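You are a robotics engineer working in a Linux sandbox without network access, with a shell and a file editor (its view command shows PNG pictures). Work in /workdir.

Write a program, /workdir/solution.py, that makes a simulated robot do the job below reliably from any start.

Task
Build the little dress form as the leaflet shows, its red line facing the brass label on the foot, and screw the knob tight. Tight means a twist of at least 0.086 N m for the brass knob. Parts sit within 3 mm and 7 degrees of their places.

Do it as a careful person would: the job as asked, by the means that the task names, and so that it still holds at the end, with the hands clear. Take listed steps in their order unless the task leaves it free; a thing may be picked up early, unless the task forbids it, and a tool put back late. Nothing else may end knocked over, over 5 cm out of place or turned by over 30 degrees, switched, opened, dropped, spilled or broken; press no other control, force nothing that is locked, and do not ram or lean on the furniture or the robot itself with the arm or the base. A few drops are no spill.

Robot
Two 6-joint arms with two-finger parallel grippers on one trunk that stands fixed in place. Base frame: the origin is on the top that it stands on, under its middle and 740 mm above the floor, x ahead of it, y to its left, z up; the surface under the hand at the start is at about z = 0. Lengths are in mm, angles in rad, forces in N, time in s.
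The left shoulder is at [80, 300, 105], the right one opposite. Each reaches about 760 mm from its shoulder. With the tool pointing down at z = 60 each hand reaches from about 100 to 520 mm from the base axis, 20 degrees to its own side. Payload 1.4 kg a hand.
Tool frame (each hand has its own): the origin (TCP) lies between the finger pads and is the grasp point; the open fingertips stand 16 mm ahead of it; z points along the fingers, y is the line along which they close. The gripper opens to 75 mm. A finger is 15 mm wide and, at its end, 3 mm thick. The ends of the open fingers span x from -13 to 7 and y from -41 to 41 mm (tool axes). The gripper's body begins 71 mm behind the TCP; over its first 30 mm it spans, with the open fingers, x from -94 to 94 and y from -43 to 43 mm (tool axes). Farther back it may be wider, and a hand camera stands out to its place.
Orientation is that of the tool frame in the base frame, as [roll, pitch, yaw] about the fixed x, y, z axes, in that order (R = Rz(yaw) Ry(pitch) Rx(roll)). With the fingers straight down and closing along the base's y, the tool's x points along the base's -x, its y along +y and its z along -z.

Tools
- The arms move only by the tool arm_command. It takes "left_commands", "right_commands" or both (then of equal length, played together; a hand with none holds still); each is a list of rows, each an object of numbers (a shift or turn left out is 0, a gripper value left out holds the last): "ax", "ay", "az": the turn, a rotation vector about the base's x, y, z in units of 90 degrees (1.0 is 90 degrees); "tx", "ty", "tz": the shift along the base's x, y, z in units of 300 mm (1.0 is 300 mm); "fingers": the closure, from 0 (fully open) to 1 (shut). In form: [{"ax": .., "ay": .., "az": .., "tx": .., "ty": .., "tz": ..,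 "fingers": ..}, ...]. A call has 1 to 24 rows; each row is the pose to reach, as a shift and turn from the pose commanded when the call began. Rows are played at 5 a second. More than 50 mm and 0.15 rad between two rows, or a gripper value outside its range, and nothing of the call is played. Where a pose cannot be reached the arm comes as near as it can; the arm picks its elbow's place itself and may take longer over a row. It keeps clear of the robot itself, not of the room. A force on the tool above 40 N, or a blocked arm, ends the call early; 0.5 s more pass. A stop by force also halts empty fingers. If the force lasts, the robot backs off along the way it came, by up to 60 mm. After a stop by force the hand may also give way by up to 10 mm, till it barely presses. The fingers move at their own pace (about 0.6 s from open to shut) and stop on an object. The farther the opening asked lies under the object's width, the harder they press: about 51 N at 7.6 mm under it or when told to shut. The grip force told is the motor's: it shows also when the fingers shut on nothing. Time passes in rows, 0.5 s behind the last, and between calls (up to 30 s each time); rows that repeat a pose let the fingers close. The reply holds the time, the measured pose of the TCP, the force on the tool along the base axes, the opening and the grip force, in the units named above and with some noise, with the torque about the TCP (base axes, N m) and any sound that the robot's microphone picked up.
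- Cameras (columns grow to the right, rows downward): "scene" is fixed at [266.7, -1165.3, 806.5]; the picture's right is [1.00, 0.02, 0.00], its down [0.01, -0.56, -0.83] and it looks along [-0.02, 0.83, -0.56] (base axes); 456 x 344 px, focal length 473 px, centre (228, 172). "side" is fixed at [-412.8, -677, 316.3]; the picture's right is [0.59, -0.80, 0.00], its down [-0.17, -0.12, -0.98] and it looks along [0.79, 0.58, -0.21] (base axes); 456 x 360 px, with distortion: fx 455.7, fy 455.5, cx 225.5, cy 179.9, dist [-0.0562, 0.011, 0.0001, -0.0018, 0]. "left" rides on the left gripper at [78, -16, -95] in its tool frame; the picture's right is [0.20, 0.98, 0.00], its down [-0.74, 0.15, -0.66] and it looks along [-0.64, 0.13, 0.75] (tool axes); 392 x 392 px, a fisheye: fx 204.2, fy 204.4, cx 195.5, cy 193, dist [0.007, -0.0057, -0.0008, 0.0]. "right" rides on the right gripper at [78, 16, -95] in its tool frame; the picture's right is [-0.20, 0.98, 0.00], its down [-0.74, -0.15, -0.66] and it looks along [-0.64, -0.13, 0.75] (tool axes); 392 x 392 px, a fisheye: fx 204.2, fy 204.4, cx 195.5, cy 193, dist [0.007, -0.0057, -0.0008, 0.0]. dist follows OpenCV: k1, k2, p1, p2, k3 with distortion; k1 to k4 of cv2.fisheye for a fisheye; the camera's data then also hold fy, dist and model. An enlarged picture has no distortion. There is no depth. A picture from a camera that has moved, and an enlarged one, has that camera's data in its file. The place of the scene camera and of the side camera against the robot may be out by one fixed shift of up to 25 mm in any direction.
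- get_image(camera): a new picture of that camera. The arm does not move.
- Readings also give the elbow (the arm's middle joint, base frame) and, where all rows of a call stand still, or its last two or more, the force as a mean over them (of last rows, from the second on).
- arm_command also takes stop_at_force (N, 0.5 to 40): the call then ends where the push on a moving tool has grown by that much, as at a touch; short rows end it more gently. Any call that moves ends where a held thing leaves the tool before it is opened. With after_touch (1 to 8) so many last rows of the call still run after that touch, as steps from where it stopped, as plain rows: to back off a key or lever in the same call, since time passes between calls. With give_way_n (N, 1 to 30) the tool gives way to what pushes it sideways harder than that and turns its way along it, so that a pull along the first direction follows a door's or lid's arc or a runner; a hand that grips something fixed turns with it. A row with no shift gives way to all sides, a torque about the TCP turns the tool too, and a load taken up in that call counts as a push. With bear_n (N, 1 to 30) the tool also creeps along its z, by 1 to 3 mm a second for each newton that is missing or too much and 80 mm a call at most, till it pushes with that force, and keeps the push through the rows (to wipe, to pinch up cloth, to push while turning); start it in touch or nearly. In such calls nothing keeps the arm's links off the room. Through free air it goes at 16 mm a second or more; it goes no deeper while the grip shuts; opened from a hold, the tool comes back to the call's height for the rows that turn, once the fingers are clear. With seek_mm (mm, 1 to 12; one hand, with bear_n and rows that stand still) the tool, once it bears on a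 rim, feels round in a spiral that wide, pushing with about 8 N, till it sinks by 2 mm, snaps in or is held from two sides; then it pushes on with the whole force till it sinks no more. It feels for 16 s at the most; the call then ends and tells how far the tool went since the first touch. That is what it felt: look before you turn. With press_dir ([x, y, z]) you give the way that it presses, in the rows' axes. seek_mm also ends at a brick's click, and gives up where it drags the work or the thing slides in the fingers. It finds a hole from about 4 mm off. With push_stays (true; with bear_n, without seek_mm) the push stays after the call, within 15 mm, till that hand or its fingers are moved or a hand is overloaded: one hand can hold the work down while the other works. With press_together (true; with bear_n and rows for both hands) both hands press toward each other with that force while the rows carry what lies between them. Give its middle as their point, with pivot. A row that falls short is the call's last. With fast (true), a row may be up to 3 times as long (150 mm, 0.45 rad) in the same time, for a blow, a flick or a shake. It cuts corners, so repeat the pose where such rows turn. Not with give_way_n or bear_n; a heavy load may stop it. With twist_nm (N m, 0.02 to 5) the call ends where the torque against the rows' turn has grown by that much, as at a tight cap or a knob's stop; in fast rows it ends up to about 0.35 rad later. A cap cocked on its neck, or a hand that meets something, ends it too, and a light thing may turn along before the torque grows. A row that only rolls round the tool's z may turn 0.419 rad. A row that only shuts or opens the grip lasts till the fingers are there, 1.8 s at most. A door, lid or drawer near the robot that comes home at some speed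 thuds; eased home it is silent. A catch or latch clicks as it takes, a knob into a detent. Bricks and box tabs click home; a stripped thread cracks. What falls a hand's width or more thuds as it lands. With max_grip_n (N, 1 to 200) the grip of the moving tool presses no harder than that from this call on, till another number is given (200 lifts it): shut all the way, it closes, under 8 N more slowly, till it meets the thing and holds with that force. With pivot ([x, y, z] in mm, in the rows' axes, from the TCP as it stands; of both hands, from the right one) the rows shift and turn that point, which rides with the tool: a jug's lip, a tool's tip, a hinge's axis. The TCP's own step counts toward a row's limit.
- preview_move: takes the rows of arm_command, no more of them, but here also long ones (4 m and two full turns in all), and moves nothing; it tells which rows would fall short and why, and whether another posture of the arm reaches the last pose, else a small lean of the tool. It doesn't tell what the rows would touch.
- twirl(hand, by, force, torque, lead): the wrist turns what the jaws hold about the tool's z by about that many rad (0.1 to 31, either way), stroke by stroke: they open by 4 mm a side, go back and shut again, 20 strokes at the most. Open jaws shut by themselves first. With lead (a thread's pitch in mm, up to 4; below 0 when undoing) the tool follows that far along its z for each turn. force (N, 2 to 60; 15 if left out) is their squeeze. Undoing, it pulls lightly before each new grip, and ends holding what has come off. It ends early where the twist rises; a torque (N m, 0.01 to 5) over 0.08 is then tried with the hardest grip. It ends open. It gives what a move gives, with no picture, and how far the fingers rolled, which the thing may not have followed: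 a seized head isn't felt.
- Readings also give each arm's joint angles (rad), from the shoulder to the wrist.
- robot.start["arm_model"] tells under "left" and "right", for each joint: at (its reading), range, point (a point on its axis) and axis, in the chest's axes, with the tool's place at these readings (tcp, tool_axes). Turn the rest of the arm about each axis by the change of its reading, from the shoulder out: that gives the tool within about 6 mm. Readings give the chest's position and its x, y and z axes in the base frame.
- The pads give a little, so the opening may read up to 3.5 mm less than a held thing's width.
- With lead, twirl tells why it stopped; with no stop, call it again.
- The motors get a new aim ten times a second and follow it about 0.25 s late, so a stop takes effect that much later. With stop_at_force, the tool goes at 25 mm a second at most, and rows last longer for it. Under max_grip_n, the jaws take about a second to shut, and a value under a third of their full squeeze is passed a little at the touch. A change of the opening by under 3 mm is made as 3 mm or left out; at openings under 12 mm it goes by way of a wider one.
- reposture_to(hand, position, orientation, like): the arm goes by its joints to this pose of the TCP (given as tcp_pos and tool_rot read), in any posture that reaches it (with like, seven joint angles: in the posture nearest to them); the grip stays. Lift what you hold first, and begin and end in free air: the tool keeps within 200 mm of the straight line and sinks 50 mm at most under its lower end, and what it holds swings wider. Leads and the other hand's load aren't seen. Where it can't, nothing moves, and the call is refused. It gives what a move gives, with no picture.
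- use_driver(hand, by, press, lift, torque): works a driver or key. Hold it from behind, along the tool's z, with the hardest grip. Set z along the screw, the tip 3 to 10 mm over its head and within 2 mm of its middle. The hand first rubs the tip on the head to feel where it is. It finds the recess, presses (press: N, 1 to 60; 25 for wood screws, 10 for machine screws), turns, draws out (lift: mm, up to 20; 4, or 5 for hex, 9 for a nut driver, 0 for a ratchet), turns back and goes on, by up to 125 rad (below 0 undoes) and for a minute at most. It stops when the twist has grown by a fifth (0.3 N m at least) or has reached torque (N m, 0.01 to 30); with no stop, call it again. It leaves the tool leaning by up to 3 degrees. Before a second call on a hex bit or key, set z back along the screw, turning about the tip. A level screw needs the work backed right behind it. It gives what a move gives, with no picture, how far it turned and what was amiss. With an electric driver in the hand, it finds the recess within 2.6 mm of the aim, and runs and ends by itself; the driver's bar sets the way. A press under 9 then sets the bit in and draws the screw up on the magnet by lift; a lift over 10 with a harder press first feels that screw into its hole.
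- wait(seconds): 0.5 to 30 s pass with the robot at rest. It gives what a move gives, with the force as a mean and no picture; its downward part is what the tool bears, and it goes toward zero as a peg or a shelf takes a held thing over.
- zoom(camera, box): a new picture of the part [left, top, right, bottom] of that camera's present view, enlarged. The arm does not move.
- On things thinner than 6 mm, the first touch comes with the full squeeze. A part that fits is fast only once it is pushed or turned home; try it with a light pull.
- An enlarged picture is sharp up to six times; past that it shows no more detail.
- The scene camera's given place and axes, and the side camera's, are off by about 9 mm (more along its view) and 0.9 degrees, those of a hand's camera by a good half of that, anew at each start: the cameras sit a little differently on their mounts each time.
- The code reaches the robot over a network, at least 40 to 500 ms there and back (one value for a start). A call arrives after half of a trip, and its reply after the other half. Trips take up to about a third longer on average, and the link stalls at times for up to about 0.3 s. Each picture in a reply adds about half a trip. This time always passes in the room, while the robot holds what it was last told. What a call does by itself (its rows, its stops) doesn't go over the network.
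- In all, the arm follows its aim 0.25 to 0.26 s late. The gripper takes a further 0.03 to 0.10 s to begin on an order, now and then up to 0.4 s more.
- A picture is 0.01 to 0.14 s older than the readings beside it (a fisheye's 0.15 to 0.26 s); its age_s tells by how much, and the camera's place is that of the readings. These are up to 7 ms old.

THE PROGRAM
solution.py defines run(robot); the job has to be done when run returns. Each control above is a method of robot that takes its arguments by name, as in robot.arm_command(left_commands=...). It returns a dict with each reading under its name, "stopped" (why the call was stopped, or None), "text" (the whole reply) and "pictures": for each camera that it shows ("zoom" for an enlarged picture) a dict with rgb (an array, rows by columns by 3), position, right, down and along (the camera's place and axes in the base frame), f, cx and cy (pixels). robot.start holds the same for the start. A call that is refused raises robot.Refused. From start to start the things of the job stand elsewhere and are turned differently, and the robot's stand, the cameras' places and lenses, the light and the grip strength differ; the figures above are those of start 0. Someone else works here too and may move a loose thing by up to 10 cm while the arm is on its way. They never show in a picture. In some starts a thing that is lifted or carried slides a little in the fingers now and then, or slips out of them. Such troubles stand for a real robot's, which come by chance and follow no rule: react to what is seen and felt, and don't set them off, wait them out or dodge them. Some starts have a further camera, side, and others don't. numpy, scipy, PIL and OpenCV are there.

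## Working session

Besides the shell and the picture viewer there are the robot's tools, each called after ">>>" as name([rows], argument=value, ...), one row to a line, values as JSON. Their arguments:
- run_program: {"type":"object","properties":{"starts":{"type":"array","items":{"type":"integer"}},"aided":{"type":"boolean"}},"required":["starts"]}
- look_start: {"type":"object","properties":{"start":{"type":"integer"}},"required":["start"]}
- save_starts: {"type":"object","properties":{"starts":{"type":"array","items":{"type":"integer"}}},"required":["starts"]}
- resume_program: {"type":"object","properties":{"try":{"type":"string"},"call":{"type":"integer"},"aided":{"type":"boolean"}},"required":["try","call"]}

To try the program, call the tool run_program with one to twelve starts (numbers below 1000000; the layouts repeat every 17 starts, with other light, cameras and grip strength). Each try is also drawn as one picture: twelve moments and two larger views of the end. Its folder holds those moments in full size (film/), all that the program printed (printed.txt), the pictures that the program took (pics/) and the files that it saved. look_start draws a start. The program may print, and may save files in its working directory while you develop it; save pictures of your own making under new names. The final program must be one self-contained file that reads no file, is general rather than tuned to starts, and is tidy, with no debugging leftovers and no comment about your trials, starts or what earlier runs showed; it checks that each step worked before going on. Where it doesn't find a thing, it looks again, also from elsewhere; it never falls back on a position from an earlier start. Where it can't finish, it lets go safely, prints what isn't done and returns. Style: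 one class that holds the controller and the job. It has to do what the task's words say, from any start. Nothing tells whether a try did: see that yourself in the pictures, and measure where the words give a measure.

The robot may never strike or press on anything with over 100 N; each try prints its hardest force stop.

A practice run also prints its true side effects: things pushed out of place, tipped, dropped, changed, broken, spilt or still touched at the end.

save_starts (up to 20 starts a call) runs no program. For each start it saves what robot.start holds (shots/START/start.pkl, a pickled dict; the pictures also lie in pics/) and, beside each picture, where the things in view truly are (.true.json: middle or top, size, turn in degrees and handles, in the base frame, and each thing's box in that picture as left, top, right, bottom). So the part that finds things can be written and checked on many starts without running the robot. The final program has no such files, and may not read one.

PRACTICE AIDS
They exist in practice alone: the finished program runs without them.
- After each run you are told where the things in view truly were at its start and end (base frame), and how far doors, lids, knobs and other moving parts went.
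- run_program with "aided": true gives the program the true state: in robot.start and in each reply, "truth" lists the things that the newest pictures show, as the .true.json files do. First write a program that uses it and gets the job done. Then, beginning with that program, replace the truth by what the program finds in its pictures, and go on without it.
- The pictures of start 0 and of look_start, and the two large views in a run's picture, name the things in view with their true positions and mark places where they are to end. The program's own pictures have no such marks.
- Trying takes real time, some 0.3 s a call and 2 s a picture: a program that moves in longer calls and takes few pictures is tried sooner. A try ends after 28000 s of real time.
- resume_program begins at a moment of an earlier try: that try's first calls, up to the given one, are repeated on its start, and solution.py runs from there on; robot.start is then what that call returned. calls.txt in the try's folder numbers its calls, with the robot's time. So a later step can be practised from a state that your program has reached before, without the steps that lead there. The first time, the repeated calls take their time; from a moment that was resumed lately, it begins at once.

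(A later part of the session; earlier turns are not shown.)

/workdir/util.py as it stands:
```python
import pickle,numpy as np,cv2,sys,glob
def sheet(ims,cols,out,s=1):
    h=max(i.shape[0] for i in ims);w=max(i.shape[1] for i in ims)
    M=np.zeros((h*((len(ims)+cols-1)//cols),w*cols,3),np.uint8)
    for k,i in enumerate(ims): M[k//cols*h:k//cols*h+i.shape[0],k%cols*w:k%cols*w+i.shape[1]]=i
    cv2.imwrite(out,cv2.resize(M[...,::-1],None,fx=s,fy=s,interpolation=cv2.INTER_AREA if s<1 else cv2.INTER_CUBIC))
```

```bash
cd /workdir && ls -la . dev && cat dev/lib0.py && cat dev/geo0.py
```

```text
.:
total 371016
drwxr-xr-x  8 agent agent      4096 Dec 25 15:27 .
drwxr-xr-x 22 root  root       4096 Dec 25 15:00 ..
-rw-r--r--  1 agent agent 379229666 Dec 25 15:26 D.pkl
-rw-r--r--  1 agent agent      1366 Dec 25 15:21 ba0.py
-rw-r--r--  1 agent agent      3872 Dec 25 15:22 ba1.py
drwxr-xr-x  2 agent agent      4096 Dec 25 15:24 dev
-rw-r--r--  1 agent agent       306 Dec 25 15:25 fixk.py
-rw-r--r--  1 agent agent      4348 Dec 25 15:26 geo.pkl
-rw-r--r--  1 agent agent       553 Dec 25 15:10 k1.py
-rw-r--r--  1 agent agent       373 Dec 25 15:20 k2.py
-rw-r--r--  1 agent agent    569955 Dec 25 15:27 kin.pkl
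-rw-r--r--  1 agent agent      2916 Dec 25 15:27 kin.py
-rw-r--r--  1 agent agent       688 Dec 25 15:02 mont.py
-rw-r--r--  1 agent agent      5116 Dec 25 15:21 off.py
-rw-r--r--  1 agent agent      1728 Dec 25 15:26 paint.pkl
-rw-r--r--  1 agent agent      2013 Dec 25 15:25 pcol.py
drwxr-xr-x  2 agent agent      4096 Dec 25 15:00 pics
drwxr-xr-x 16 agent agent      4096 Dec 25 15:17 runs
drwxr-xr-x 19 agent agent      4096 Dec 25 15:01 shots
-rw-r--r--  1 agent agent       958 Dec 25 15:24 show.py
-rw-r--r--  1 agent agent      8820 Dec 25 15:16 solution.py
drwxr-xr-x  3 agent agent      4096 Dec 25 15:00 start0
-rw-r--r--  1 agent agent       383 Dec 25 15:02 tab.py
-rw-r--r--  1 agent agent       411 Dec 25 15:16 util.py
drwxr-xr-x  2 agent agent      4096 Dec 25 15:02 v

dev:
total 44
drwxr-xr-x 2 agent agent 4096 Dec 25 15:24 .
drwxr-xr-x 8 agent agent 4096 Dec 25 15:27 ..
-rw-r--r-- 1 agent agent 2995 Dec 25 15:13 e1.py
-rw-r--r-- 1 agent agent 3248 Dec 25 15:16 e2.py
-rw-r--r-- 1 agent agent 4860 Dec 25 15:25 geo0.py
-rw-r--r-- 1 agent agent 5572 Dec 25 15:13 lib0.py
-rw-r--r-- 1 agent agent 8400 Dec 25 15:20 vis.py
import numpy as np, pickle, time, cv2
from scipy.spatial.transform import Rotation as Rot
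np.set_printoptions(precision=2, suppress=True, linewidth=160)
def rv(v): return cv2.Rodrigues(np.asarray(v,float))[0]
def lg(R): return Rot.from_matrix(R).as_rotvec()
def rpy(a): return Rot.from_euler('xyz',a).as_matrix()
DOWN=np.diag([-1.,1,-1])
def toolR(yaw,tilt,roll=0):
    return rv([0,0,np.radians(yaw)])@rv([0,-np.radians(tilt),0])@DOWN@rv([0,0,np.radians(roll)])
SG={'left':1,'right':-1}
Q0=np.array([0,0,np.pi/2,np.pi/2,np.pi/2,0])
LO=np.array([-2.583,-1.536,0.035,-1.536,0.035,-2.059]);HI=np.array([3.019,2.059,3.054,1.536,3.107,2.059])
def chain(h):
    s=SG[h]
    P=np.array([[60,300*s,64],[80,300*s,105],[80,300*s,369],[325,300*s,429],[325,300*s,355],[325,300*s,319.7]],float)
    A=np.array([[0,0,-s],[0,1,0],[0,1,0],[0,1,0],[s,0,0],[0,0,s]],float)
    return P,A,np.array([281,300*s,188.7])
def fk(h,q,full=False):
    P,A,t=chain(h);R=np.eye(3);p=np.zeros(3);Ps=[];As=[]
    for i in range(6):
        Ps.append(R@P[i]+p);As.append(R@A[i])
        Ri=rv(A[i]*(q[i]-Q0[i]));p=p+R@(P[i]-Ri@P[i]);R=R@Ri
    if full: return R@t+p,R@DOWN,np.array(Ps),np.array(As)
    return R@t+p,R@DOWN
def ik(h,p,R):
    s=SG[h];M=R@DOWN
    W=np.asarray(p,float)+M@np.array([44,0,166.3])-[60,300*s,105]
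    az=np.arctan2(W[1],W[0]);N=rv([0,0,-az])@M
    b=np.arcsin(np.clip(-N[1,2],-1,1));ph=np.arctan2(N[0,2],N[2,2]);c=np.arctan2(N[1,0],N[1,1])
    r=np.hypot(W[0],W[1])-20+74*np.sin(ph);z=W[2]+74*np.cos(ph)
    L1,L2=264,np.hypot(245,60);d=np.hypot(r,z)
    if d>L1+L2 or d<20: return None
    e=np.arccos((d*d-L1*L1-L2*L2)/(2*L1*L2))
    q2=np.arctan2(r,z)-np.arctan2(L2*np.sin(e),L1+L2*np.cos(e));q3=e+np.arctan2(60,245)
    return np.array([-s*az,q2,q3,ph+np.pi-q2-q3,np.pi/2+s*b,s*c])
def margin(q): return -9 if q is None else min((q-LO).min(),(HI-q).min())
class Bot:
    def __init__(s,robot):
        s.r=robot; s.last=robot.start
        s.cmd={h:s.pose(h) for h in('left','right')}
        s.log=[]
    def pose(s,h):
        return np.array(s.last[h+'_tcp_pos'],float), rpy(s.last[h+'_tool_rot'])
    def q(s,h): return np.array(s.last[h+'_joint angles'])[[0,1,3,4,5,6]]
    def rec(s,tag,r):
        d={k:v for k,v in r.items() if k!='text'}
        d['tag']=tag; d['cmd']={h:(p.copy(),R.copy()) for h,(p,R) in s.cmd.items()}
        d['state']={k:v for k,v in s.last.items() if k not in('text','pictures')}
        s.log.append(d)
    def save(s): pickle.dump(s.log,open('log.pkl','wb'))
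    def move(s,h,p=None,R=None,fingers=None,step=40,ang=0.14,hold=0,verbose=False,**kw):
        p0,R0=s.cmd[h]
        p=p0 if p is None else np.array(p,float); R=R0 if R is None else R
        w=lg(R@R0.T); n=max(1,int(np.ceil(max(np.linalg.norm(p-p0)/step,np.linalg.norm(w)/ang))))
        k=0
        while k<n:
            m=min(24-hold,n-k); rows=[]
            for i in list(range(1,m+1))+[m]*hold:
                d=(p-p0)*i/n/300; a=w*i/n/(np.pi/2)
                row=dict(tx=d[0],ty=d[1],tz=d[2],ax=a[0],ay=a[1],az=a[2])
                if fingers is not None: row['fingers']=fingers
                rows.append({k_:float(v) for k_,v in row.items()})
            s.last=s.r.arm_command(**{h+'_commands':rows},**kw); k+=m
            s.cmd[h]=(p0+(p-p0)*k/n, rv(w*k/n)@R0)
            s.rec('move',s.last)
            if verbose: print(s.last['text'])
            if s.last['stopped']: print('STOP',s.last['stopped']); break
        return s.last
    def err(s,h):
        p,R=s.pose(h); return p-s.cmd[h][0], np.degrees(lg(R@s.cmd[h][1].T))
    def img(s,cam,tag=''):
        r=s.r.get_image(camera=cam); s.rec('img:'+cam+':'+tag,r); return r['pictures'][cam]
    def zoom(s,cam,box,tag=''):
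        r=s.r.zoom(camera=cam,box=[float(b) for b in box]); s.rec('zoom:'+cam+':'+tag,r); return r['pictures']['zoom']
def proj(c,X):
    Y=(np.atleast_2d(X)-c['position'])@np.array([c['right'],c['down'],c['along']]).T
    if c.get('model')=='fisheye':
        r=np.hypot(Y[:,0],Y[:,1])+1e-9;t=np.arctan2(r,Y[:,2]);k=c['dist']
        t=t*(1+k[0]*t**2+k[1]*t**4+k[2]*t**6+k[3]*t**8)/r
        return np.c_[c['f']*Y[:,0]*t+c['cx'],c['fy']*Y[:,1]*t+c['cy']]
    return np.c_[c['f']*Y[:,0]/Y[:,2]+c['cx'],c['f']*Y[:,1]/Y[:,2]+c['cy']]
def jmove(b,h,q1,fingers=None,speed=1.0,hold=0,**kw):
    p0,R0=b.cmd[h];q0=ik(h,p0,R0)
    n=1
    while True:
        Ps=[fk(h,q0+(q1-q0)*i/n) for i in range(n+1)]
        if all(np.linalg.norm(a[0]-c[0])<45*speed and np.linalg.norm(lg(a[1]@c[1].T))<.14*speed for a,c in zip(Ps,Ps[1:])): break
        n+=1
    return path(b,h,Ps[1:]+Ps[-1:]*hold,fingers,**kw)
def path(b,h,Ps,fingers=None,**kw):
    while Ps:
        p0,R0=b.cmd[h];rows=[]
        for p,R in Ps[:24]:
            d=(p-p0)/300;a=lg(R@R0.T)/(np.pi/2)
            row=dict(tx=d[0],ty=d[1],tz=d[2],ax=a[0],ay=a[1],az=a[2])
            if fingers is not None: row['fingers']=fingers
            rows.append({k_:float(v) for k_,v in row.items()})
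        b.last=b.r.arm_command(**{h+'_commands':rows},**kw)
        b.cmd[h]=Ps[:24][-1];Ps=Ps[24:];b.rec('move',b.last)
        if 'out of reach' in b.last['text'] or b.last['stopped']:
            print('SHORT',[l for l in b.last['text'].split('\n') if 'reach' in l],b.cmd[h][0]); b.cmd[h]=b.pose(h); b.short=True; break
        if b.last['stopped']: print('STOP',b.last['stopped']); break
    return b.last
def viewpose(h,T,az,el,d,beta=15):
    R=toolR(az,90-el-beta)
    ray=toolR(az,90-el)[:,2]
    C=np.array(T)-d*ray
    return C-R@[78,-16*SG[h],-95],R,C
PARK={h:ik(h,[250,400*SG[h],250],toolR(30*SG[h],30)) for h in SG}
from scipy.spatial import ConvexHull
DARK=8.0;FISHEYE_RIM=228;STRIPE=4.0;PIXEL_SHIFT=[np.zeros(2)-.5,np.zeros(2)-.5]
OPPONENT=np.array([[1/3,1/3,1/3],[1,0,-1],[-.5,1,-.5]])
_c=dict(table=(150,165,185),cream=(205,180,140),wood=(210,160,110),brown=(105,68,48),yellow=(225,185,55),green=(65,130,70),blue=(50,75,145),purple=(110,60,135),red=(160,55,58),black=(65,65,65),brass=(170,125,35),steel=(150,150,150),label=(205,160,60),hole=(50,35,28),felt=(160,55,62),iron=(65,65,65))
PAINT_NAMES=list(_c)
PAINT_MEAN=(np.log(np.array(list(_c.values()))+8.)-np.log(np.array(_c['table'])+8.))@OPPONENT.T
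PAINT_WHITEN=np.array([np.diag(1/np.array([.3,.05+.15*abs(m[1]),.04+.2*abs(m[2])])) for m in PAINT_MEAN])
PAINT_WHITEN[PAINT_NAMES.index('steel')]=np.diag(1/np.array([.4,.15,.05]))
PAINT_WHITEN[PAINT_NAMES.index('hole')]=np.diag(1/np.array([.5,.35,.2]))
import os
if os.path.exists('/workdir/paint.pkl'): PAINT_MEAN,PAINT_WHITEN=pickle.load(open('/workdir/paint.pkl','rb'))
def tenon(z,p): return Solid([(z,p['ta'],p['tb']),(z+p['th']-.6,p['ta'],p['tb']),(z+p['th'],p['ta']-.6,p['tb']-.6)],['wood']*4,oblong(.06,.1))
def section(col):
    def f(p):
        h=p['h'];hb=h-p['band']
        r=[(0,p['a0'],p['b0'],p['y0']),(hb/2,p['a1'],p['b1'],p['y1']),(hb,p['a2'],p['b2'],p['y2']),(h,p['a3'],p['b3'],p['y3'])]
        return [Solid(r,['cream','cream','cream',col,col],oval(p['n']),stripe=(1,4)),tenon(h,p)]
    return f
def secp(h,a0,b0,a3,b3):
    p=dict(h=h,band=5.,n=2.4,ta=10.,tb=6.,th=8.)
    for i,t in enumerate((0,(h-5)/2/h,(h-5)/h,1)): p['a%d'%i]=a0+(a3-a0)*t;p['b%d'%i]=b0+(b3-b0)*t;p['y%d'%i]=0.
    return p
def shoulder(p):
    r=[(z,p['a%d'%i],p['b%d'%i],p['y%d'%i]) for i,z in enumerate((0,9,17,23,28,p['h']))]
    return [Solid(r,['cream']*7,oval(p['n']),stripe=(1,6)),Solid([(p['h'],p['r']),(p['top']-.6,p['r']),(p['top'],p['r']-.6)],['steel']*4,oval(2,12))]
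def foot(p):
    return [Solid([(p['z0'],p['r0']),(p['z1'],p['r0']),(p['z2'],p['r2']),(p['h'],p['r3'])],['iron']*5,oval(2,64)),
            Solid([(p['h'],p['w']),(p['top']-.6,p['w']),(p['top'],p['w']-.6)],['steel']*4,oblong(.1,.1)),
            Solid([(p['lz']-.1,p['la'],p['lb'],p['ly']),(p['lz'],p['la'],p['lb'],p['ly'])],['label']*3,oblong(1e-3,1e-3))]
def turned(paint,zs,crease):
    def f(p):
        r=[(z,p['r%d'%i]) for i,z in enumerate(zs+[p['h']])]
        return [Solid([(0,p['hole'])]+r+[(p['h'],p['hole'])],['hole']+[paint]*(len(r)+1)+['hole'],oval(2,32),creases=[len(r)] if crease else [])]
    return f
def ring(p):
    return [Solid([(0,p['hole']),(0,p['r0']),(p['z1'],p['r1']),(p['z2'],p['r2']),(p['h'],p['r3']),(p['h'],p['hole'])],['hole']+['felt']*5+['hole'],oval(2,32),creases=[4])]
def sleeve(p):
    b=['brown']
    return [Solid([(0,p['r0']),(p['z1'],p['r1']),(p['z2'],p['r2'])],b*4,oval(2,32)),
            Solid([(p['z2'],p['r2']),(14,p['r3']),(19,p['r4']),(24,p['r5']),(p['z6'],p['r6'])],b*6,oval(2,32)),
            Solid([(p['z6'],p['r6']),(p['z7'],p['r7']),(p['h'],p['r8']),(p['h'],p['hole'])],b*4+['hole'],oval(2,32),creases=[2])]
def knob(p):
    b=['brass']
    return [Solid([(0,p['hole']),(0,p['r0']),(p['z1'],p['r0']),(p['z1']+1.3,p['r0']-1.3)],['hole']+b*4,oval(2,24)),
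            Solid([(p['z1']+1.3,p['r3']),(p['z4'],p['r4']),(p['z5'],p['r5']),(28,p['r6'])],b*5,oval(2,16))]
def plate(p): return [Solid([(0,p['a'],p['b']),(p['h'],p['a'],p['b'])],['brown']*3,oval(p['n']),creases=[1]),tenon(p['h'],p)]
BUILD={'iron foot':foot,'felt ring':ring,'turned sleeve':sleeve,'oval plate':plate,'seat section':section('blue'),'hip section':section('green'),'waist section':section('black'),'midriff section':section('yellow'),'bust section':section('purple'),'shoulder section':shoulder,'neck section':turned('cream',[0,6,12],True),'neck disc':turned('brown',[0,8.5],False),'brass knob':knob}
GEO={'iron foot':dict(r0=60,z0=2,z1=12,r2=58,z2=15,r3=50,h=16.5,w=5,top=83,lz=16.8,la=20,lb=6,ly=-40),
'felt ring':dict(r0=24,r1=28,r2=28,r3=23.5,z1=4,z2=13,h=18,hole=7.35),
'turned sleeve':dict(r0=16,r1=16,z1=5,r2=12.5,z2=9,r3=15,r4=16,r5=15,r6=12.5,z6=29,r7=16,z7=31,r8=16,h=36,hole=7.5),
'oval plate':dict(a=40,b=27,h=14,n=2.4,ta=10.,tb=6.,th=8.),
'seat section':secp(27,40,27,42.5,29),'hip section':secp(29,42.5,29,37,26),'waist section':secp(27,37,26,28,20),'midriff section':secp(27,28,20,33,25),'bust section':secp(31,33,25,38.5,29),
'shoulder section':dict(h=33,n=2.4,r=2.5,top=71,a0=38.5,a1=40,a2=41.5,a3=39,a4=30,a5=15,b0=27.5,b1=25,b2=22,b3=19.5,b4=17,b5=14,**{'y%d'%i:0. for i in range(6)}),
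'neck section':dict(r0=14.5,r1=13.5,r2=13,r3=13,h=18,hole=3.3),'neck disc':dict(r0=15.5,r1=15.5,r2=14.3,h=10,hole=3.3),
'brass knob':dict(hole=3.1,r0=10.75,z1=15,r3=4.5,z4=21.5,r4=7,z5=23.5,r5=7,r6=2.6)}
if os.path.exists('/workdir/geo.pkl'):
    for n,p in pickle.load(open('/workdir/geo.pkl','rb')).items(): GEO[n].update({k:v for k,v in p.items() if k in GEO[n]})
```

```bash
cd /workdir && cat dev/vis.py && cat dev/e2.py && cat off.py
```

```text
def unit(v):
    return v / (np.linalg.norm(v, axis=-1, keepdims=True) + 1e-12)


def oval(power=2.0, count=40):
    """Unit outline of a superellipse; its last and first points lie either side of the front (-y)."""
    t = (np.arange(count) + 0.5) * 2 * np.pi / count - np.pi / 2
    c = np.c_[np.cos(t), np.sin(t)]
    return c / ((np.abs(c) ** power).sum(1) ** (1 / power))[:, None]


def oblong(bevel_x=0.0, bevel_y=0.0):
    """Unit outline of a rectangle with cut corners."""
    x, y = 1 - bevel_x, 1 - bevel_y
    return np.array([[x, -1], [1, -y], [1, y], [x, 1], [-x, 1], [-1, y], [-1, -y], [-x, -1]])


class Solid:
    """A nearly convex body, lofted through rings (z, half length, half depth, y of the middle)."""

    def __init__(self, rings, paints, outline, creases=(), stripe=None):
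        rings = np.array([list(r) + [r[1], 0.0][len(r) - 2:] for r in rings], float)
        ends = rings[[0, -1]] * [1, 1e-3, 1e-3, 1]
        z, a, b, y = np.vstack([ends[0], rings, ends[1]]).T[:, :, None]
        grid = np.stack([a * outline[:, 0], y + b * outline[:, 1], z + 0 * outline[:, 0]], -1)
        rows, count = grid.shape[:2]
        paint = np.repeat([[PAINT_NAMES.index(p)] for p in paints], count, axis=1)
        if stripe:
            grid[stripe[0]:stripe[1] + 1, 0, 0] = STRIPE / 2
            grid[stripe[0]:stripe[1] + 1, -1, 0] = -STRIPE / 2
            paint[stripe[0]:stripe[1], -1] = PAINT_NAMES.index('red')
        after = np.roll(grid, -1, 1)
        self.points = grid.reshape(-1, 3)
        self.normals = unit(np.cross(after[:-1] - grid[1:], after[1:] - grid[:-1])).reshape(-1, 3)
        self.centres = ((grid[:-1] + grid[1:] + after[:-1] + after[1:]) / 4).reshape(-1, 3)
        self.areas = np.linalg.norm(np.cross(after[:-1] - grid[1:], after[1:] - grid[:-1]), axis=-1).ravel() / 2
        self.paints = paint.ravel()
        index = np.arange(rows * count).reshape(rows, count)
        around = np.stack([index[1:-1], np.roll(index, -1, 1)[1:-1], index[:-2], index[1:-1]], -1).reshape(-1, 4)
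        upward = np.stack([index[:-1], index[1:], np.roll(index, 1, 1)[:-1], index[:-1]], -1).reshape(-1, 4)
        edges = np.vstack([around, upward])
        self.ends, self.faces = edges[:, :2], edges[:, 2:]
        self.marked = self.paints[self.faces[:, 0]] != self.paints[self.faces[:, 1]]
        self.marked[:len(around)] |= np.isin(around[:, 0] // count - 1, creases)
        planes = ConvexHull(self.points).equations
        self.planes = planes[np.unique(np.round(planes * [12, 12, 12, 1]), axis=0, return_index=True)[1]]
        self.middle = (self.points.min(0) + self.points.max(0)) / 2
        self.radius = np.linalg.norm(self.points - self.middle, axis=1).max()

    def hides(self, eye, points, grow=-0.35):
        """Which of the points lie behind this body, seen from the eye (all in its own axes)."""
        ray = points - eye
        t = np.clip(ray @ (self.middle - eye) / (ray * ray).sum(1), 0, 1)
        near = np.linalg.norm(eye + t[:, None] * ray - self.middle, axis=1) < self.radius + max(grow, 0)
        hidden = np.zeros(len(points), bool)
        if near.any():
            slope = ray[near] @ self.planes[:, :3].T
            cut = (grow - self.planes[:, 3] - self.planes[:, :3] @ eye) / np.where(slope == 0, 1e-9, slope)
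            enter = np.where(slope < 0, cut, 0).max(1)
            hidden[near] = enter < np.where(slope >= 0, cut, 1).min(1).clip(max=1)
        return hidden

    def edge_samples(self, eye, spacing):
        """Points on the outline and the marked lines as seen from the eye, about `spacing` rad apart."""
        facing = (self.normals * unit(eye - self.centres)).sum(1)[self.faces]
        rim = (facing[:, 0] > 0) != (facing[:, 1] > 0)
        chosen = np.flatnonzero(rim | (self.marked & (facing.min(1) > 0.12)))
        a, b = self.points[self.ends[chosen, 0]], self.points[self.ends[chosen, 1]]
        run = np.r_[0, np.cumsum(np.linalg.norm(unit(a - eye) - unit(b - eye), axis=1))]
        at = np.arange(spacing / 2, run[-1], spacing)
        k = np.searchsorted(run, at) - 1
        share = ((at - run[k]) / (run[k + 1] - run[k]))[:, None]
        edge = chosen[k]
        faces = np.where((facing[edge, 0] > 0)[:, None], self.faces[edge], self.faces[edge, ::-1])
        along = unit(b - a)[k]
        across = self.centres[faces[:, 1]] - self.centres[faces[:, 0]]
        across -= along * (across * along).sum(1, keepdims=True)
        outward = np.where(rim[edge, None], self.normals[faces].sum(1), across)
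        return dict(point=a[k] + share * (b - a)[k], along=along, outward=unit(outward), edge=edge, share=share,
                    inner=self.paints[faces[:, 0]], outer=np.where(rim[edge], -1, self.paints[faces[:, 1]]))


class Picture:
    """A hand camera's picture: projection in the camera's own axes, and colours against the table's."""

    def __init__(self, data, table):
        self.rgb = data['rgb']
        self.focal = np.array([data['f'], data.get('fy', data['f'])])
        self.centre = np.array([data['cx'], data['cy']])
        self.dist = data['dist'] if data.get('model') == 'fisheye' else None
        self.size = np.array(self.rgb.shape[1::-1])
        smooth = cv2.GaussianBlur(self.rgb.astype(np.float32), (0, 0), 0.6)
        self.colour = (np.log(smooth + DARK) @ OPPONENT.T - table).astype(np.float32)

    def project(self, points):
        if self.dist is None:
            return points[..., :2] / np.maximum(points[..., 2:], 1) * self.focal + self.centre + PIXEL_SHIFT[0]
        r = np.linalg.norm(points[..., :2], axis=-1, keepdims=True) + 1e-9
        t = np.arctan2(r, points[..., 2:])
        t = t * np.polyval([*self.dist[::-1], 1], t * t)
        return points[..., :2] * t / r * self.focal + self.centre + PIXEL_SHIFT[1]

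    def rays(self, pixels):
        xy = (pixels - self.centre) / self.focal
        if self.dist is None:
            return unit(np.c_[xy, np.ones(len(xy))])
        r = t = np.linalg.norm(xy, axis=1) + 1e-9
        for _ in range(4):
            t = r / np.polyval([*self.dist[::-1], 1], t * t)
        return np.c_[xy * (np.sin(t) / r)[:, None], np.cos(t)]

    def shows(self, pixels, border=3):
        inside = ((pixels > border) & (pixels < self.size - 1 - border)).all(-1)
        if self.dist is not None:
            inside &= np.linalg.norm(pixels - self.centre, axis=-1) < FISHEYE_RIM - border
        return inside

    def colours_at(self, pixels):
        flat = pixels.reshape(len(pixels), -1, 2).astype(np.float32)
        found = cv2.remap(self.colour, flat, None, cv2.INTER_LINEAR, borderMode=cv2.BORDER_REPLICATE)
        return found.reshape(pixels.shape[:-1] + (3,))

    @staticmethod
    def likeness(colour, paint):
        """0 to 1: how well colours fit the paints (one paint for each first index)."""
        shape = (-1,) + (1,) * (colour.ndim - 2)
        d = colour - PAINT_MEAN[paint].reshape(shape + (3,))
        d = np.einsum('n...j,nij->n...i', d, PAINT_WHITEN[paint])
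        return 1 / (1 + ((d * d).sum(-1) / 9) ** 3)

    def find_edges(self, pixel, normal, inner, outer, reach):
        """The likeliest edges along each normal: their offsets in pixels and their scores."""
        gap = 2 if self.dist is not None else 3
        steps = np.arange(-reach - gap - 1, reach + gap + 2)
        side = normal[:, ::-1] * [1, -1]
        line = pixel[:, None] + steps[:, None] * normal[:, None]
        colour = sum(self.colours_at(line + s * side[:, None]) for s in (-1.2, 0, 1.2)) / 3
        first = self.likeness(colour, inner)
        second = np.where((outer < 0)[:, None], 1 - 0.7 * first, self.likeness(colour, outer))
        light = np.exp(colour[..., :1] * 0.5)
        tone = np.concatenate([light * 2, colour[..., 1:] * light * [1.2, 1.6]], -1)
        slope = np.linalg.norm(tone[:, 2:] - tone[:, :-2], axis=-1)[:, gap - 1:1 - gap or None]
        left, mid, right = slope[:, :-2], slope[:, 1:-1], slope[:, 2:]
        score = (mid > left) * (mid >= right) * mid ** 2 / (mid ** 2 + 0.08 ** 2) * (mid > 0.03)
        score *= first[:, 1:-2 * gap - 1] * second[:, 2 * gap + 1:-1] * self.shows(line[:, gap + 1:-gap - 1], gap + 1)
        offset = steps[gap + 1:-gap - 1] + 0.5 * (left - right) / np.minimum(left - 2 * mid + right, -1e-6)
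        best = np.argsort(-score, axis=1)[:, :4]
        return np.take_along_axis(offset, best, 1), np.take_along_axis(score, best, 1)
def seg(a,b_,p):
    t=np.clip((p-a)@(b_-a)/((b_-a)@(b_-a)),0,1);return np.linalg.norm(a+t*(b_-a)-p)
def selfok(h,q):
    p,R,P,A=fk(h,q,True)
    pts=[p,p+R@[78,-16*SG[h],-95],p+R@[0,50,-70],p+R@[0,-50,-70]]
    return min(min(seg(P[1],P[2],x),seg(P[0]-[0,0,60],P[1],x)-15,seg(P[2],P[3],x)) for x in pts)>105
def run(robot):
    b=Bot(robot)
    T={t['name']:t for t in robot.start['truth']}
    rng=np.random.default_rng(int(T['iron foot']['centre'][0]))
    xmax=min(T[n]['centre'][0] for n in('leaflet','figure card') if n in T)-100
    for h in SG: b.move(h,b.cmd[h][0]+[-80,0,110],toolR(0,25)); jmove(b,h,PARK[h])
    def go(h,q):
        qa=ik(h,*b.cmd[h])
        for up in ([0,-.25,-.05,.1,0,0],[0,-.15,-.2,.1,0,0],[0,0,-.3,.1,0,0]):
            m=np.clip((qa+q)/2+up,LO+.05,HI-.05)
            if all(selfok(h,x+(y-x)*t) for x,y in((qa,m),(m,q)) for t in(.3,.6,1)): break
        else: return False
        b.short=False
        jmove(b,h,m); jmove(b,h,q,hold=3)
        return not b.short
    def okpose(h,p,R,C):
        q=ik(h,p,R);W=p+R@[-44,0,-166]
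        return margin(q)>.06 and min(p[2]-16,C[2]-15)>(105 if min(abs(x[:2]-T[n]['centre'][:2]).max() for x in (p,C) for n in('iron foot','shoulder section') if n in T)<110 else 65) and max(p[0],W[0]-30)<xmax+p[2]*.3 and selfok(h,q) and min(W[0],C[0],p[0])>80
    for h in SG:
        for n,t in T.items():
            if n not in('shoulder section','brass knob'): continue
            c=np.array(t['centre'])
            if c[1]*SG[h]<-30: continue
            az0=np.degrees(np.arctan2(c[1]-300*SG[h],c[0]-60))
            cnt=0
            for k in range(300):
                daz=rng.uniform(-100,100);el=rng.choice([20,25,30,45,60,85])
                d=max(rng.uniform(130,170),85/np.sin(np.radians(el))-c[2])
                if n=='shoulder section': d+=rng.uniform(10,80)
                p,R,C=viewpose(h,c,az0+daz,el,d)
                if not okpose(h,p,R,C) or not go(h,ik(h,p,R)): continue
                im=b.img(h,n)
                u=proj(im,c)[0]; r=204*(max(t['size'])/2*1.1+22)/d
                u=np.clip(u,r,392-r)
                b.zoom(h,[u[0]-r,u[1]-r,u[0]+r,u[1]+r],n); cnt+=1
                if cnt>=(7 if n in('shoulder section','brass knob','iron foot') else 2): break
        cnt=0
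        for k in range(2000):
            p=np.array([rng.uniform(150,480),SG[h]*rng.uniform(-120,450),rng.uniform(130,340)])
            R=toolR(np.degrees(np.arctan2(p[1]-300*SG[h],p[0]-60))+rng.uniform(-100,100),rng.uniform(0,55))
            C=p+R@[78,-16*SG[h],-95]
            if not okpose(h,p,R,C): continue
            D=[(np.array(t['centre'])-C)@R for n,t in T.items() if t['size'][0]<200]
            if sum(1 for d in D if np.linalg.norm(d)<480 and d[2]/np.linalg.norm(d)>.8 and -.5<d[0]/d[2]<.2)<3: continue
            if not go(h,ik(h,p,R)): continue
            b.img(h,'far');b.zoom(h,[96,10,296,170],'far');cnt+=1
            if cnt>=4: break
        go(h,PARK[h])
        go(h,ik(h,[330,SG[h]*330,140],toolR(0,0)))
        for f in (0,.3,.6,.85):
            path(b,h,[b.cmd[h]]*3,f);b.img(h,'fing');b.zoom(h,[110,120,290,300],'fing')
        path(b,h,[b.cmd[h]]*3,0);go(h,PARK[h])
    b.log.append(dict(tag='truth',truth=list(T.values())))
    b.save()
from util import *
exec(open('dev/lib0.py').read());exec(open('dev/geo0.py').read());exec(open('dev/vis.py').read())
import json
def truthpose(t):
    R=rv([0,0,np.radians(t['yaw'])]);c=np.array(t['centre'],float)
    if t['name']=='brass knob':
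        R=R@rv([np.pi/2,0,0]);return R,c-R@[0,0,14]
    return R,c*[1,1,0]
def load(run):
    L=pickle.load(open(run+'/log.pkl','rb'));s=run.split('start')[1]
    T={}
    for f in glob.glob(f'shots/{s}/pics/*.true.json'):
        for t in json.load(open(f))['things']:
            if t['name'] in GEO: T[t['name']]=t
    V=[]
    for i,d in enumerate(L):
        if d['tag'].startswith('img'):
            h=d['tag'].split(':')[1]
            if run.endswith('005_start0') and i>200: continue
            c=d['pictures'][h];z=L[i+1]['pictures']['zoom']
            tr={t['name']:t for t in d.get('truth',[]) if t['name'] in GEO}
            V.append(dict(run=run,h=h,tag=d['tag'].split(':')[2],pics=[c,z],state=d['state'],R0=np.array([c['right'],c['down'],c['along']]).T,p0=np.array(c['position'],float),moved={n:t for n,t in tr.items() if abs(np.array(t['centre'])-T[n]['centre']).max()>2},cmd=d['cmd'][h]))
    for v in V:
        u,_,w=np.linalg.svd(v['R0']);v['R0']=u@w
    tab={}
    for h in SG:
        cs=[]
        for v in V:
            if v['h']!=h: continue
            P=Picture(v['pics'][0],0);g=np.mgrid[20:380:12,10:150:8].reshape(2,-1).T.astype(float)
            r=P.rays(g)@v['R0'].T;X=v['p0']+r*(-v['p0'][2]/np.minimum(r[:,2],-1e-3))[:,None]
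            ok=(r[:,2]<-.5)&(X[:,0]>100)&(X[:,0]<480)&(abs(X[:,1])<500)&P.shows(g)
            cs.append(P.colours_at(g[:,None])[ok,0])
        tab[h]=np.median(np.vstack(cs),0)
    return V,T,tab
RUNS=['runs/005_start0']+sorted(glob.glob('runs/007*'))+sorted(glob.glob('runs/008*'))
def samples(P,R,p,objs,M,spacing=4,only=None):
    """objs: name->(R,p) world. returns merged samples in camera frame"""
    out=[]
    for n,(Ro,po) in objs.items():
        if only and n not in only: continue
        if not P.shows(P.project(((po-p)@R)[None]),-60*P.focal[0]/np.linalg.norm(po-p))[0] or ((po-p)@R)[2]<0: continue
        for k,S in enumerate(M[n]):
            s=S.edge_samples((p-po)@Ro,spacing/P.focal[0])
            s['X']=s['point']@Ro.T+po;s['T']=s['along']@Ro.T;s['O']=s['outward']@Ro.T
            s['name']=np.array([n]*len(s['X']),object);s['solid']=np.full(len(s['X']),k);out.append(s)
    if not out: return None
    s={k:np.concatenate([o[k] for o in out]) for k in out[0]}
    Y=(s['X']-p)@R;u=P.project(Y);ok=P.shows(u)&(Y[:,2]>10)
    s={k:v[ok] for k,v in s.items()};hid=np.zeros(ok.sum(),bool)
    for n,(Ro,po) in objs.items():
        for k,S in enumerate(M[n]):
            hid|=S.hides((p-po)@Ro,(s['X']-po)@Ro)&~((s['name']==n)&(s['solid']==k))
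    s={k:v[~hid] for k,v in s.items()}
    if not len(s['X']): return None
    Y=(s['X']-p)@R;u=P.project(Y);t=unit(P.project(Y+s['T']@R*.1)-u);nn=t[:,::-1]*[1,-1]
    nn*=np.sign(((P.project(Y+s['O']@R*.1)-u)*nn).sum(1))[:,None]
    s['u']=u;s['n']=nn;s['Y']=Y
    s['g']=np.stack([((P.project(Y+e*.01)-u)*nn).sum(1)/.01 for e in np.eye(3)],1)
    return s
def draw(P,s,good=None,scale=2):
    im=cv2.resize(P.rgb,None,fx=scale,fy=scale,interpolation=cv2.INTER_CUBIC)
    if s is not None:
        for i,u in enumerate(s['u']):
            cv2.circle(im,tuple(np.round(((u+.5)*scale-.5)*16).astype(int).tolist()),16,(0,255,0) if good is None or good[i] else (255,0,255),-1,cv2.LINE_AA,4)
    return im
def choose(off,sc,d,sig):
    w=sc*np.exp(-.5*((off-d[:,None])/sig)**2);k=w.argmax(1);i=np.arange(len(k))
    return off[i,k]-d,w[i,k]/(w.sum(1)+.08)
def coarse(P,s,R):
    a=np.radians(np.arange(-7,7.1,.5));best=None
    sub=slice(None,None,max(1,len(s['u'])//250));Y=s['Y'][sub];nn=s['n'][sub];inn=s['inner'][sub]
    g=np.array([(x,y,0) for x in a for y in a]);Yr=Y[:,None]+np.cross(Y[:,None],g[None]);u=P.project(Yr)
    sc=(P.likeness(P.colours_at(u-1.5*nn[:,None]),inn)*(1-P.likeness(P.colours_at(u+2*nn[:,None]),inn))*P.shows(u)).mean(0)
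    k=sc.argmax();return R@rv(g[k]),sc[k]
def fitview(v,objs,M,tab,sched=((0,10,5),(0,6,2.5),(0,4,1.2),(1,12,4),(1,6,1.5))):
    Ps=[Picture(c,tab[v['h']]) for c in v['pics']];R,p=v['R'],v['p']
    for two,reach,sig in sched:
        S=[]
        for i,P in enumerate(Ps[:two+1]):
            s=samples(P,R,p,objs,M,3 if i==0 else 5)
            if s is None: continue
            k=1 if i or not two else .4
            s['off'],s['sc']=P.find_edges(s['u'],s['n'],s['inner'],s['outer'],max(3,int(reach*k)));s['sig']=max(sig*k,.9)
            s['J']=np.c_[-s['g'],np.cross(s['g'],s['Y'])];S.append(s)
        x=np.zeros(6);x0=np.r_[(p-v['p0'])@R,lg(v['R0'].T@R)];L=np.diag([1/15**2]*3+[1/.06**2]*3)
        for it in range(4):
            H=L.copy();b=-L@(x+x0)
            for s in S:
                r,w=choose(s['off'],s['sc'],s['J']@x,s['sig']);s['w']=w;w=w/s['sig']**2/4
                H+=s['J'].T@(w[:,None]*s['J']);b+=s['J'].T@(w*r)
            x+=np.linalg.solve(H,b)
        p=p+R@x[:3];R=R@rv(x[3:])
    v['R'],v['p']=R,p;v['q']=[float((s['w']>.4).mean()) for s in S];v['H']=H
```

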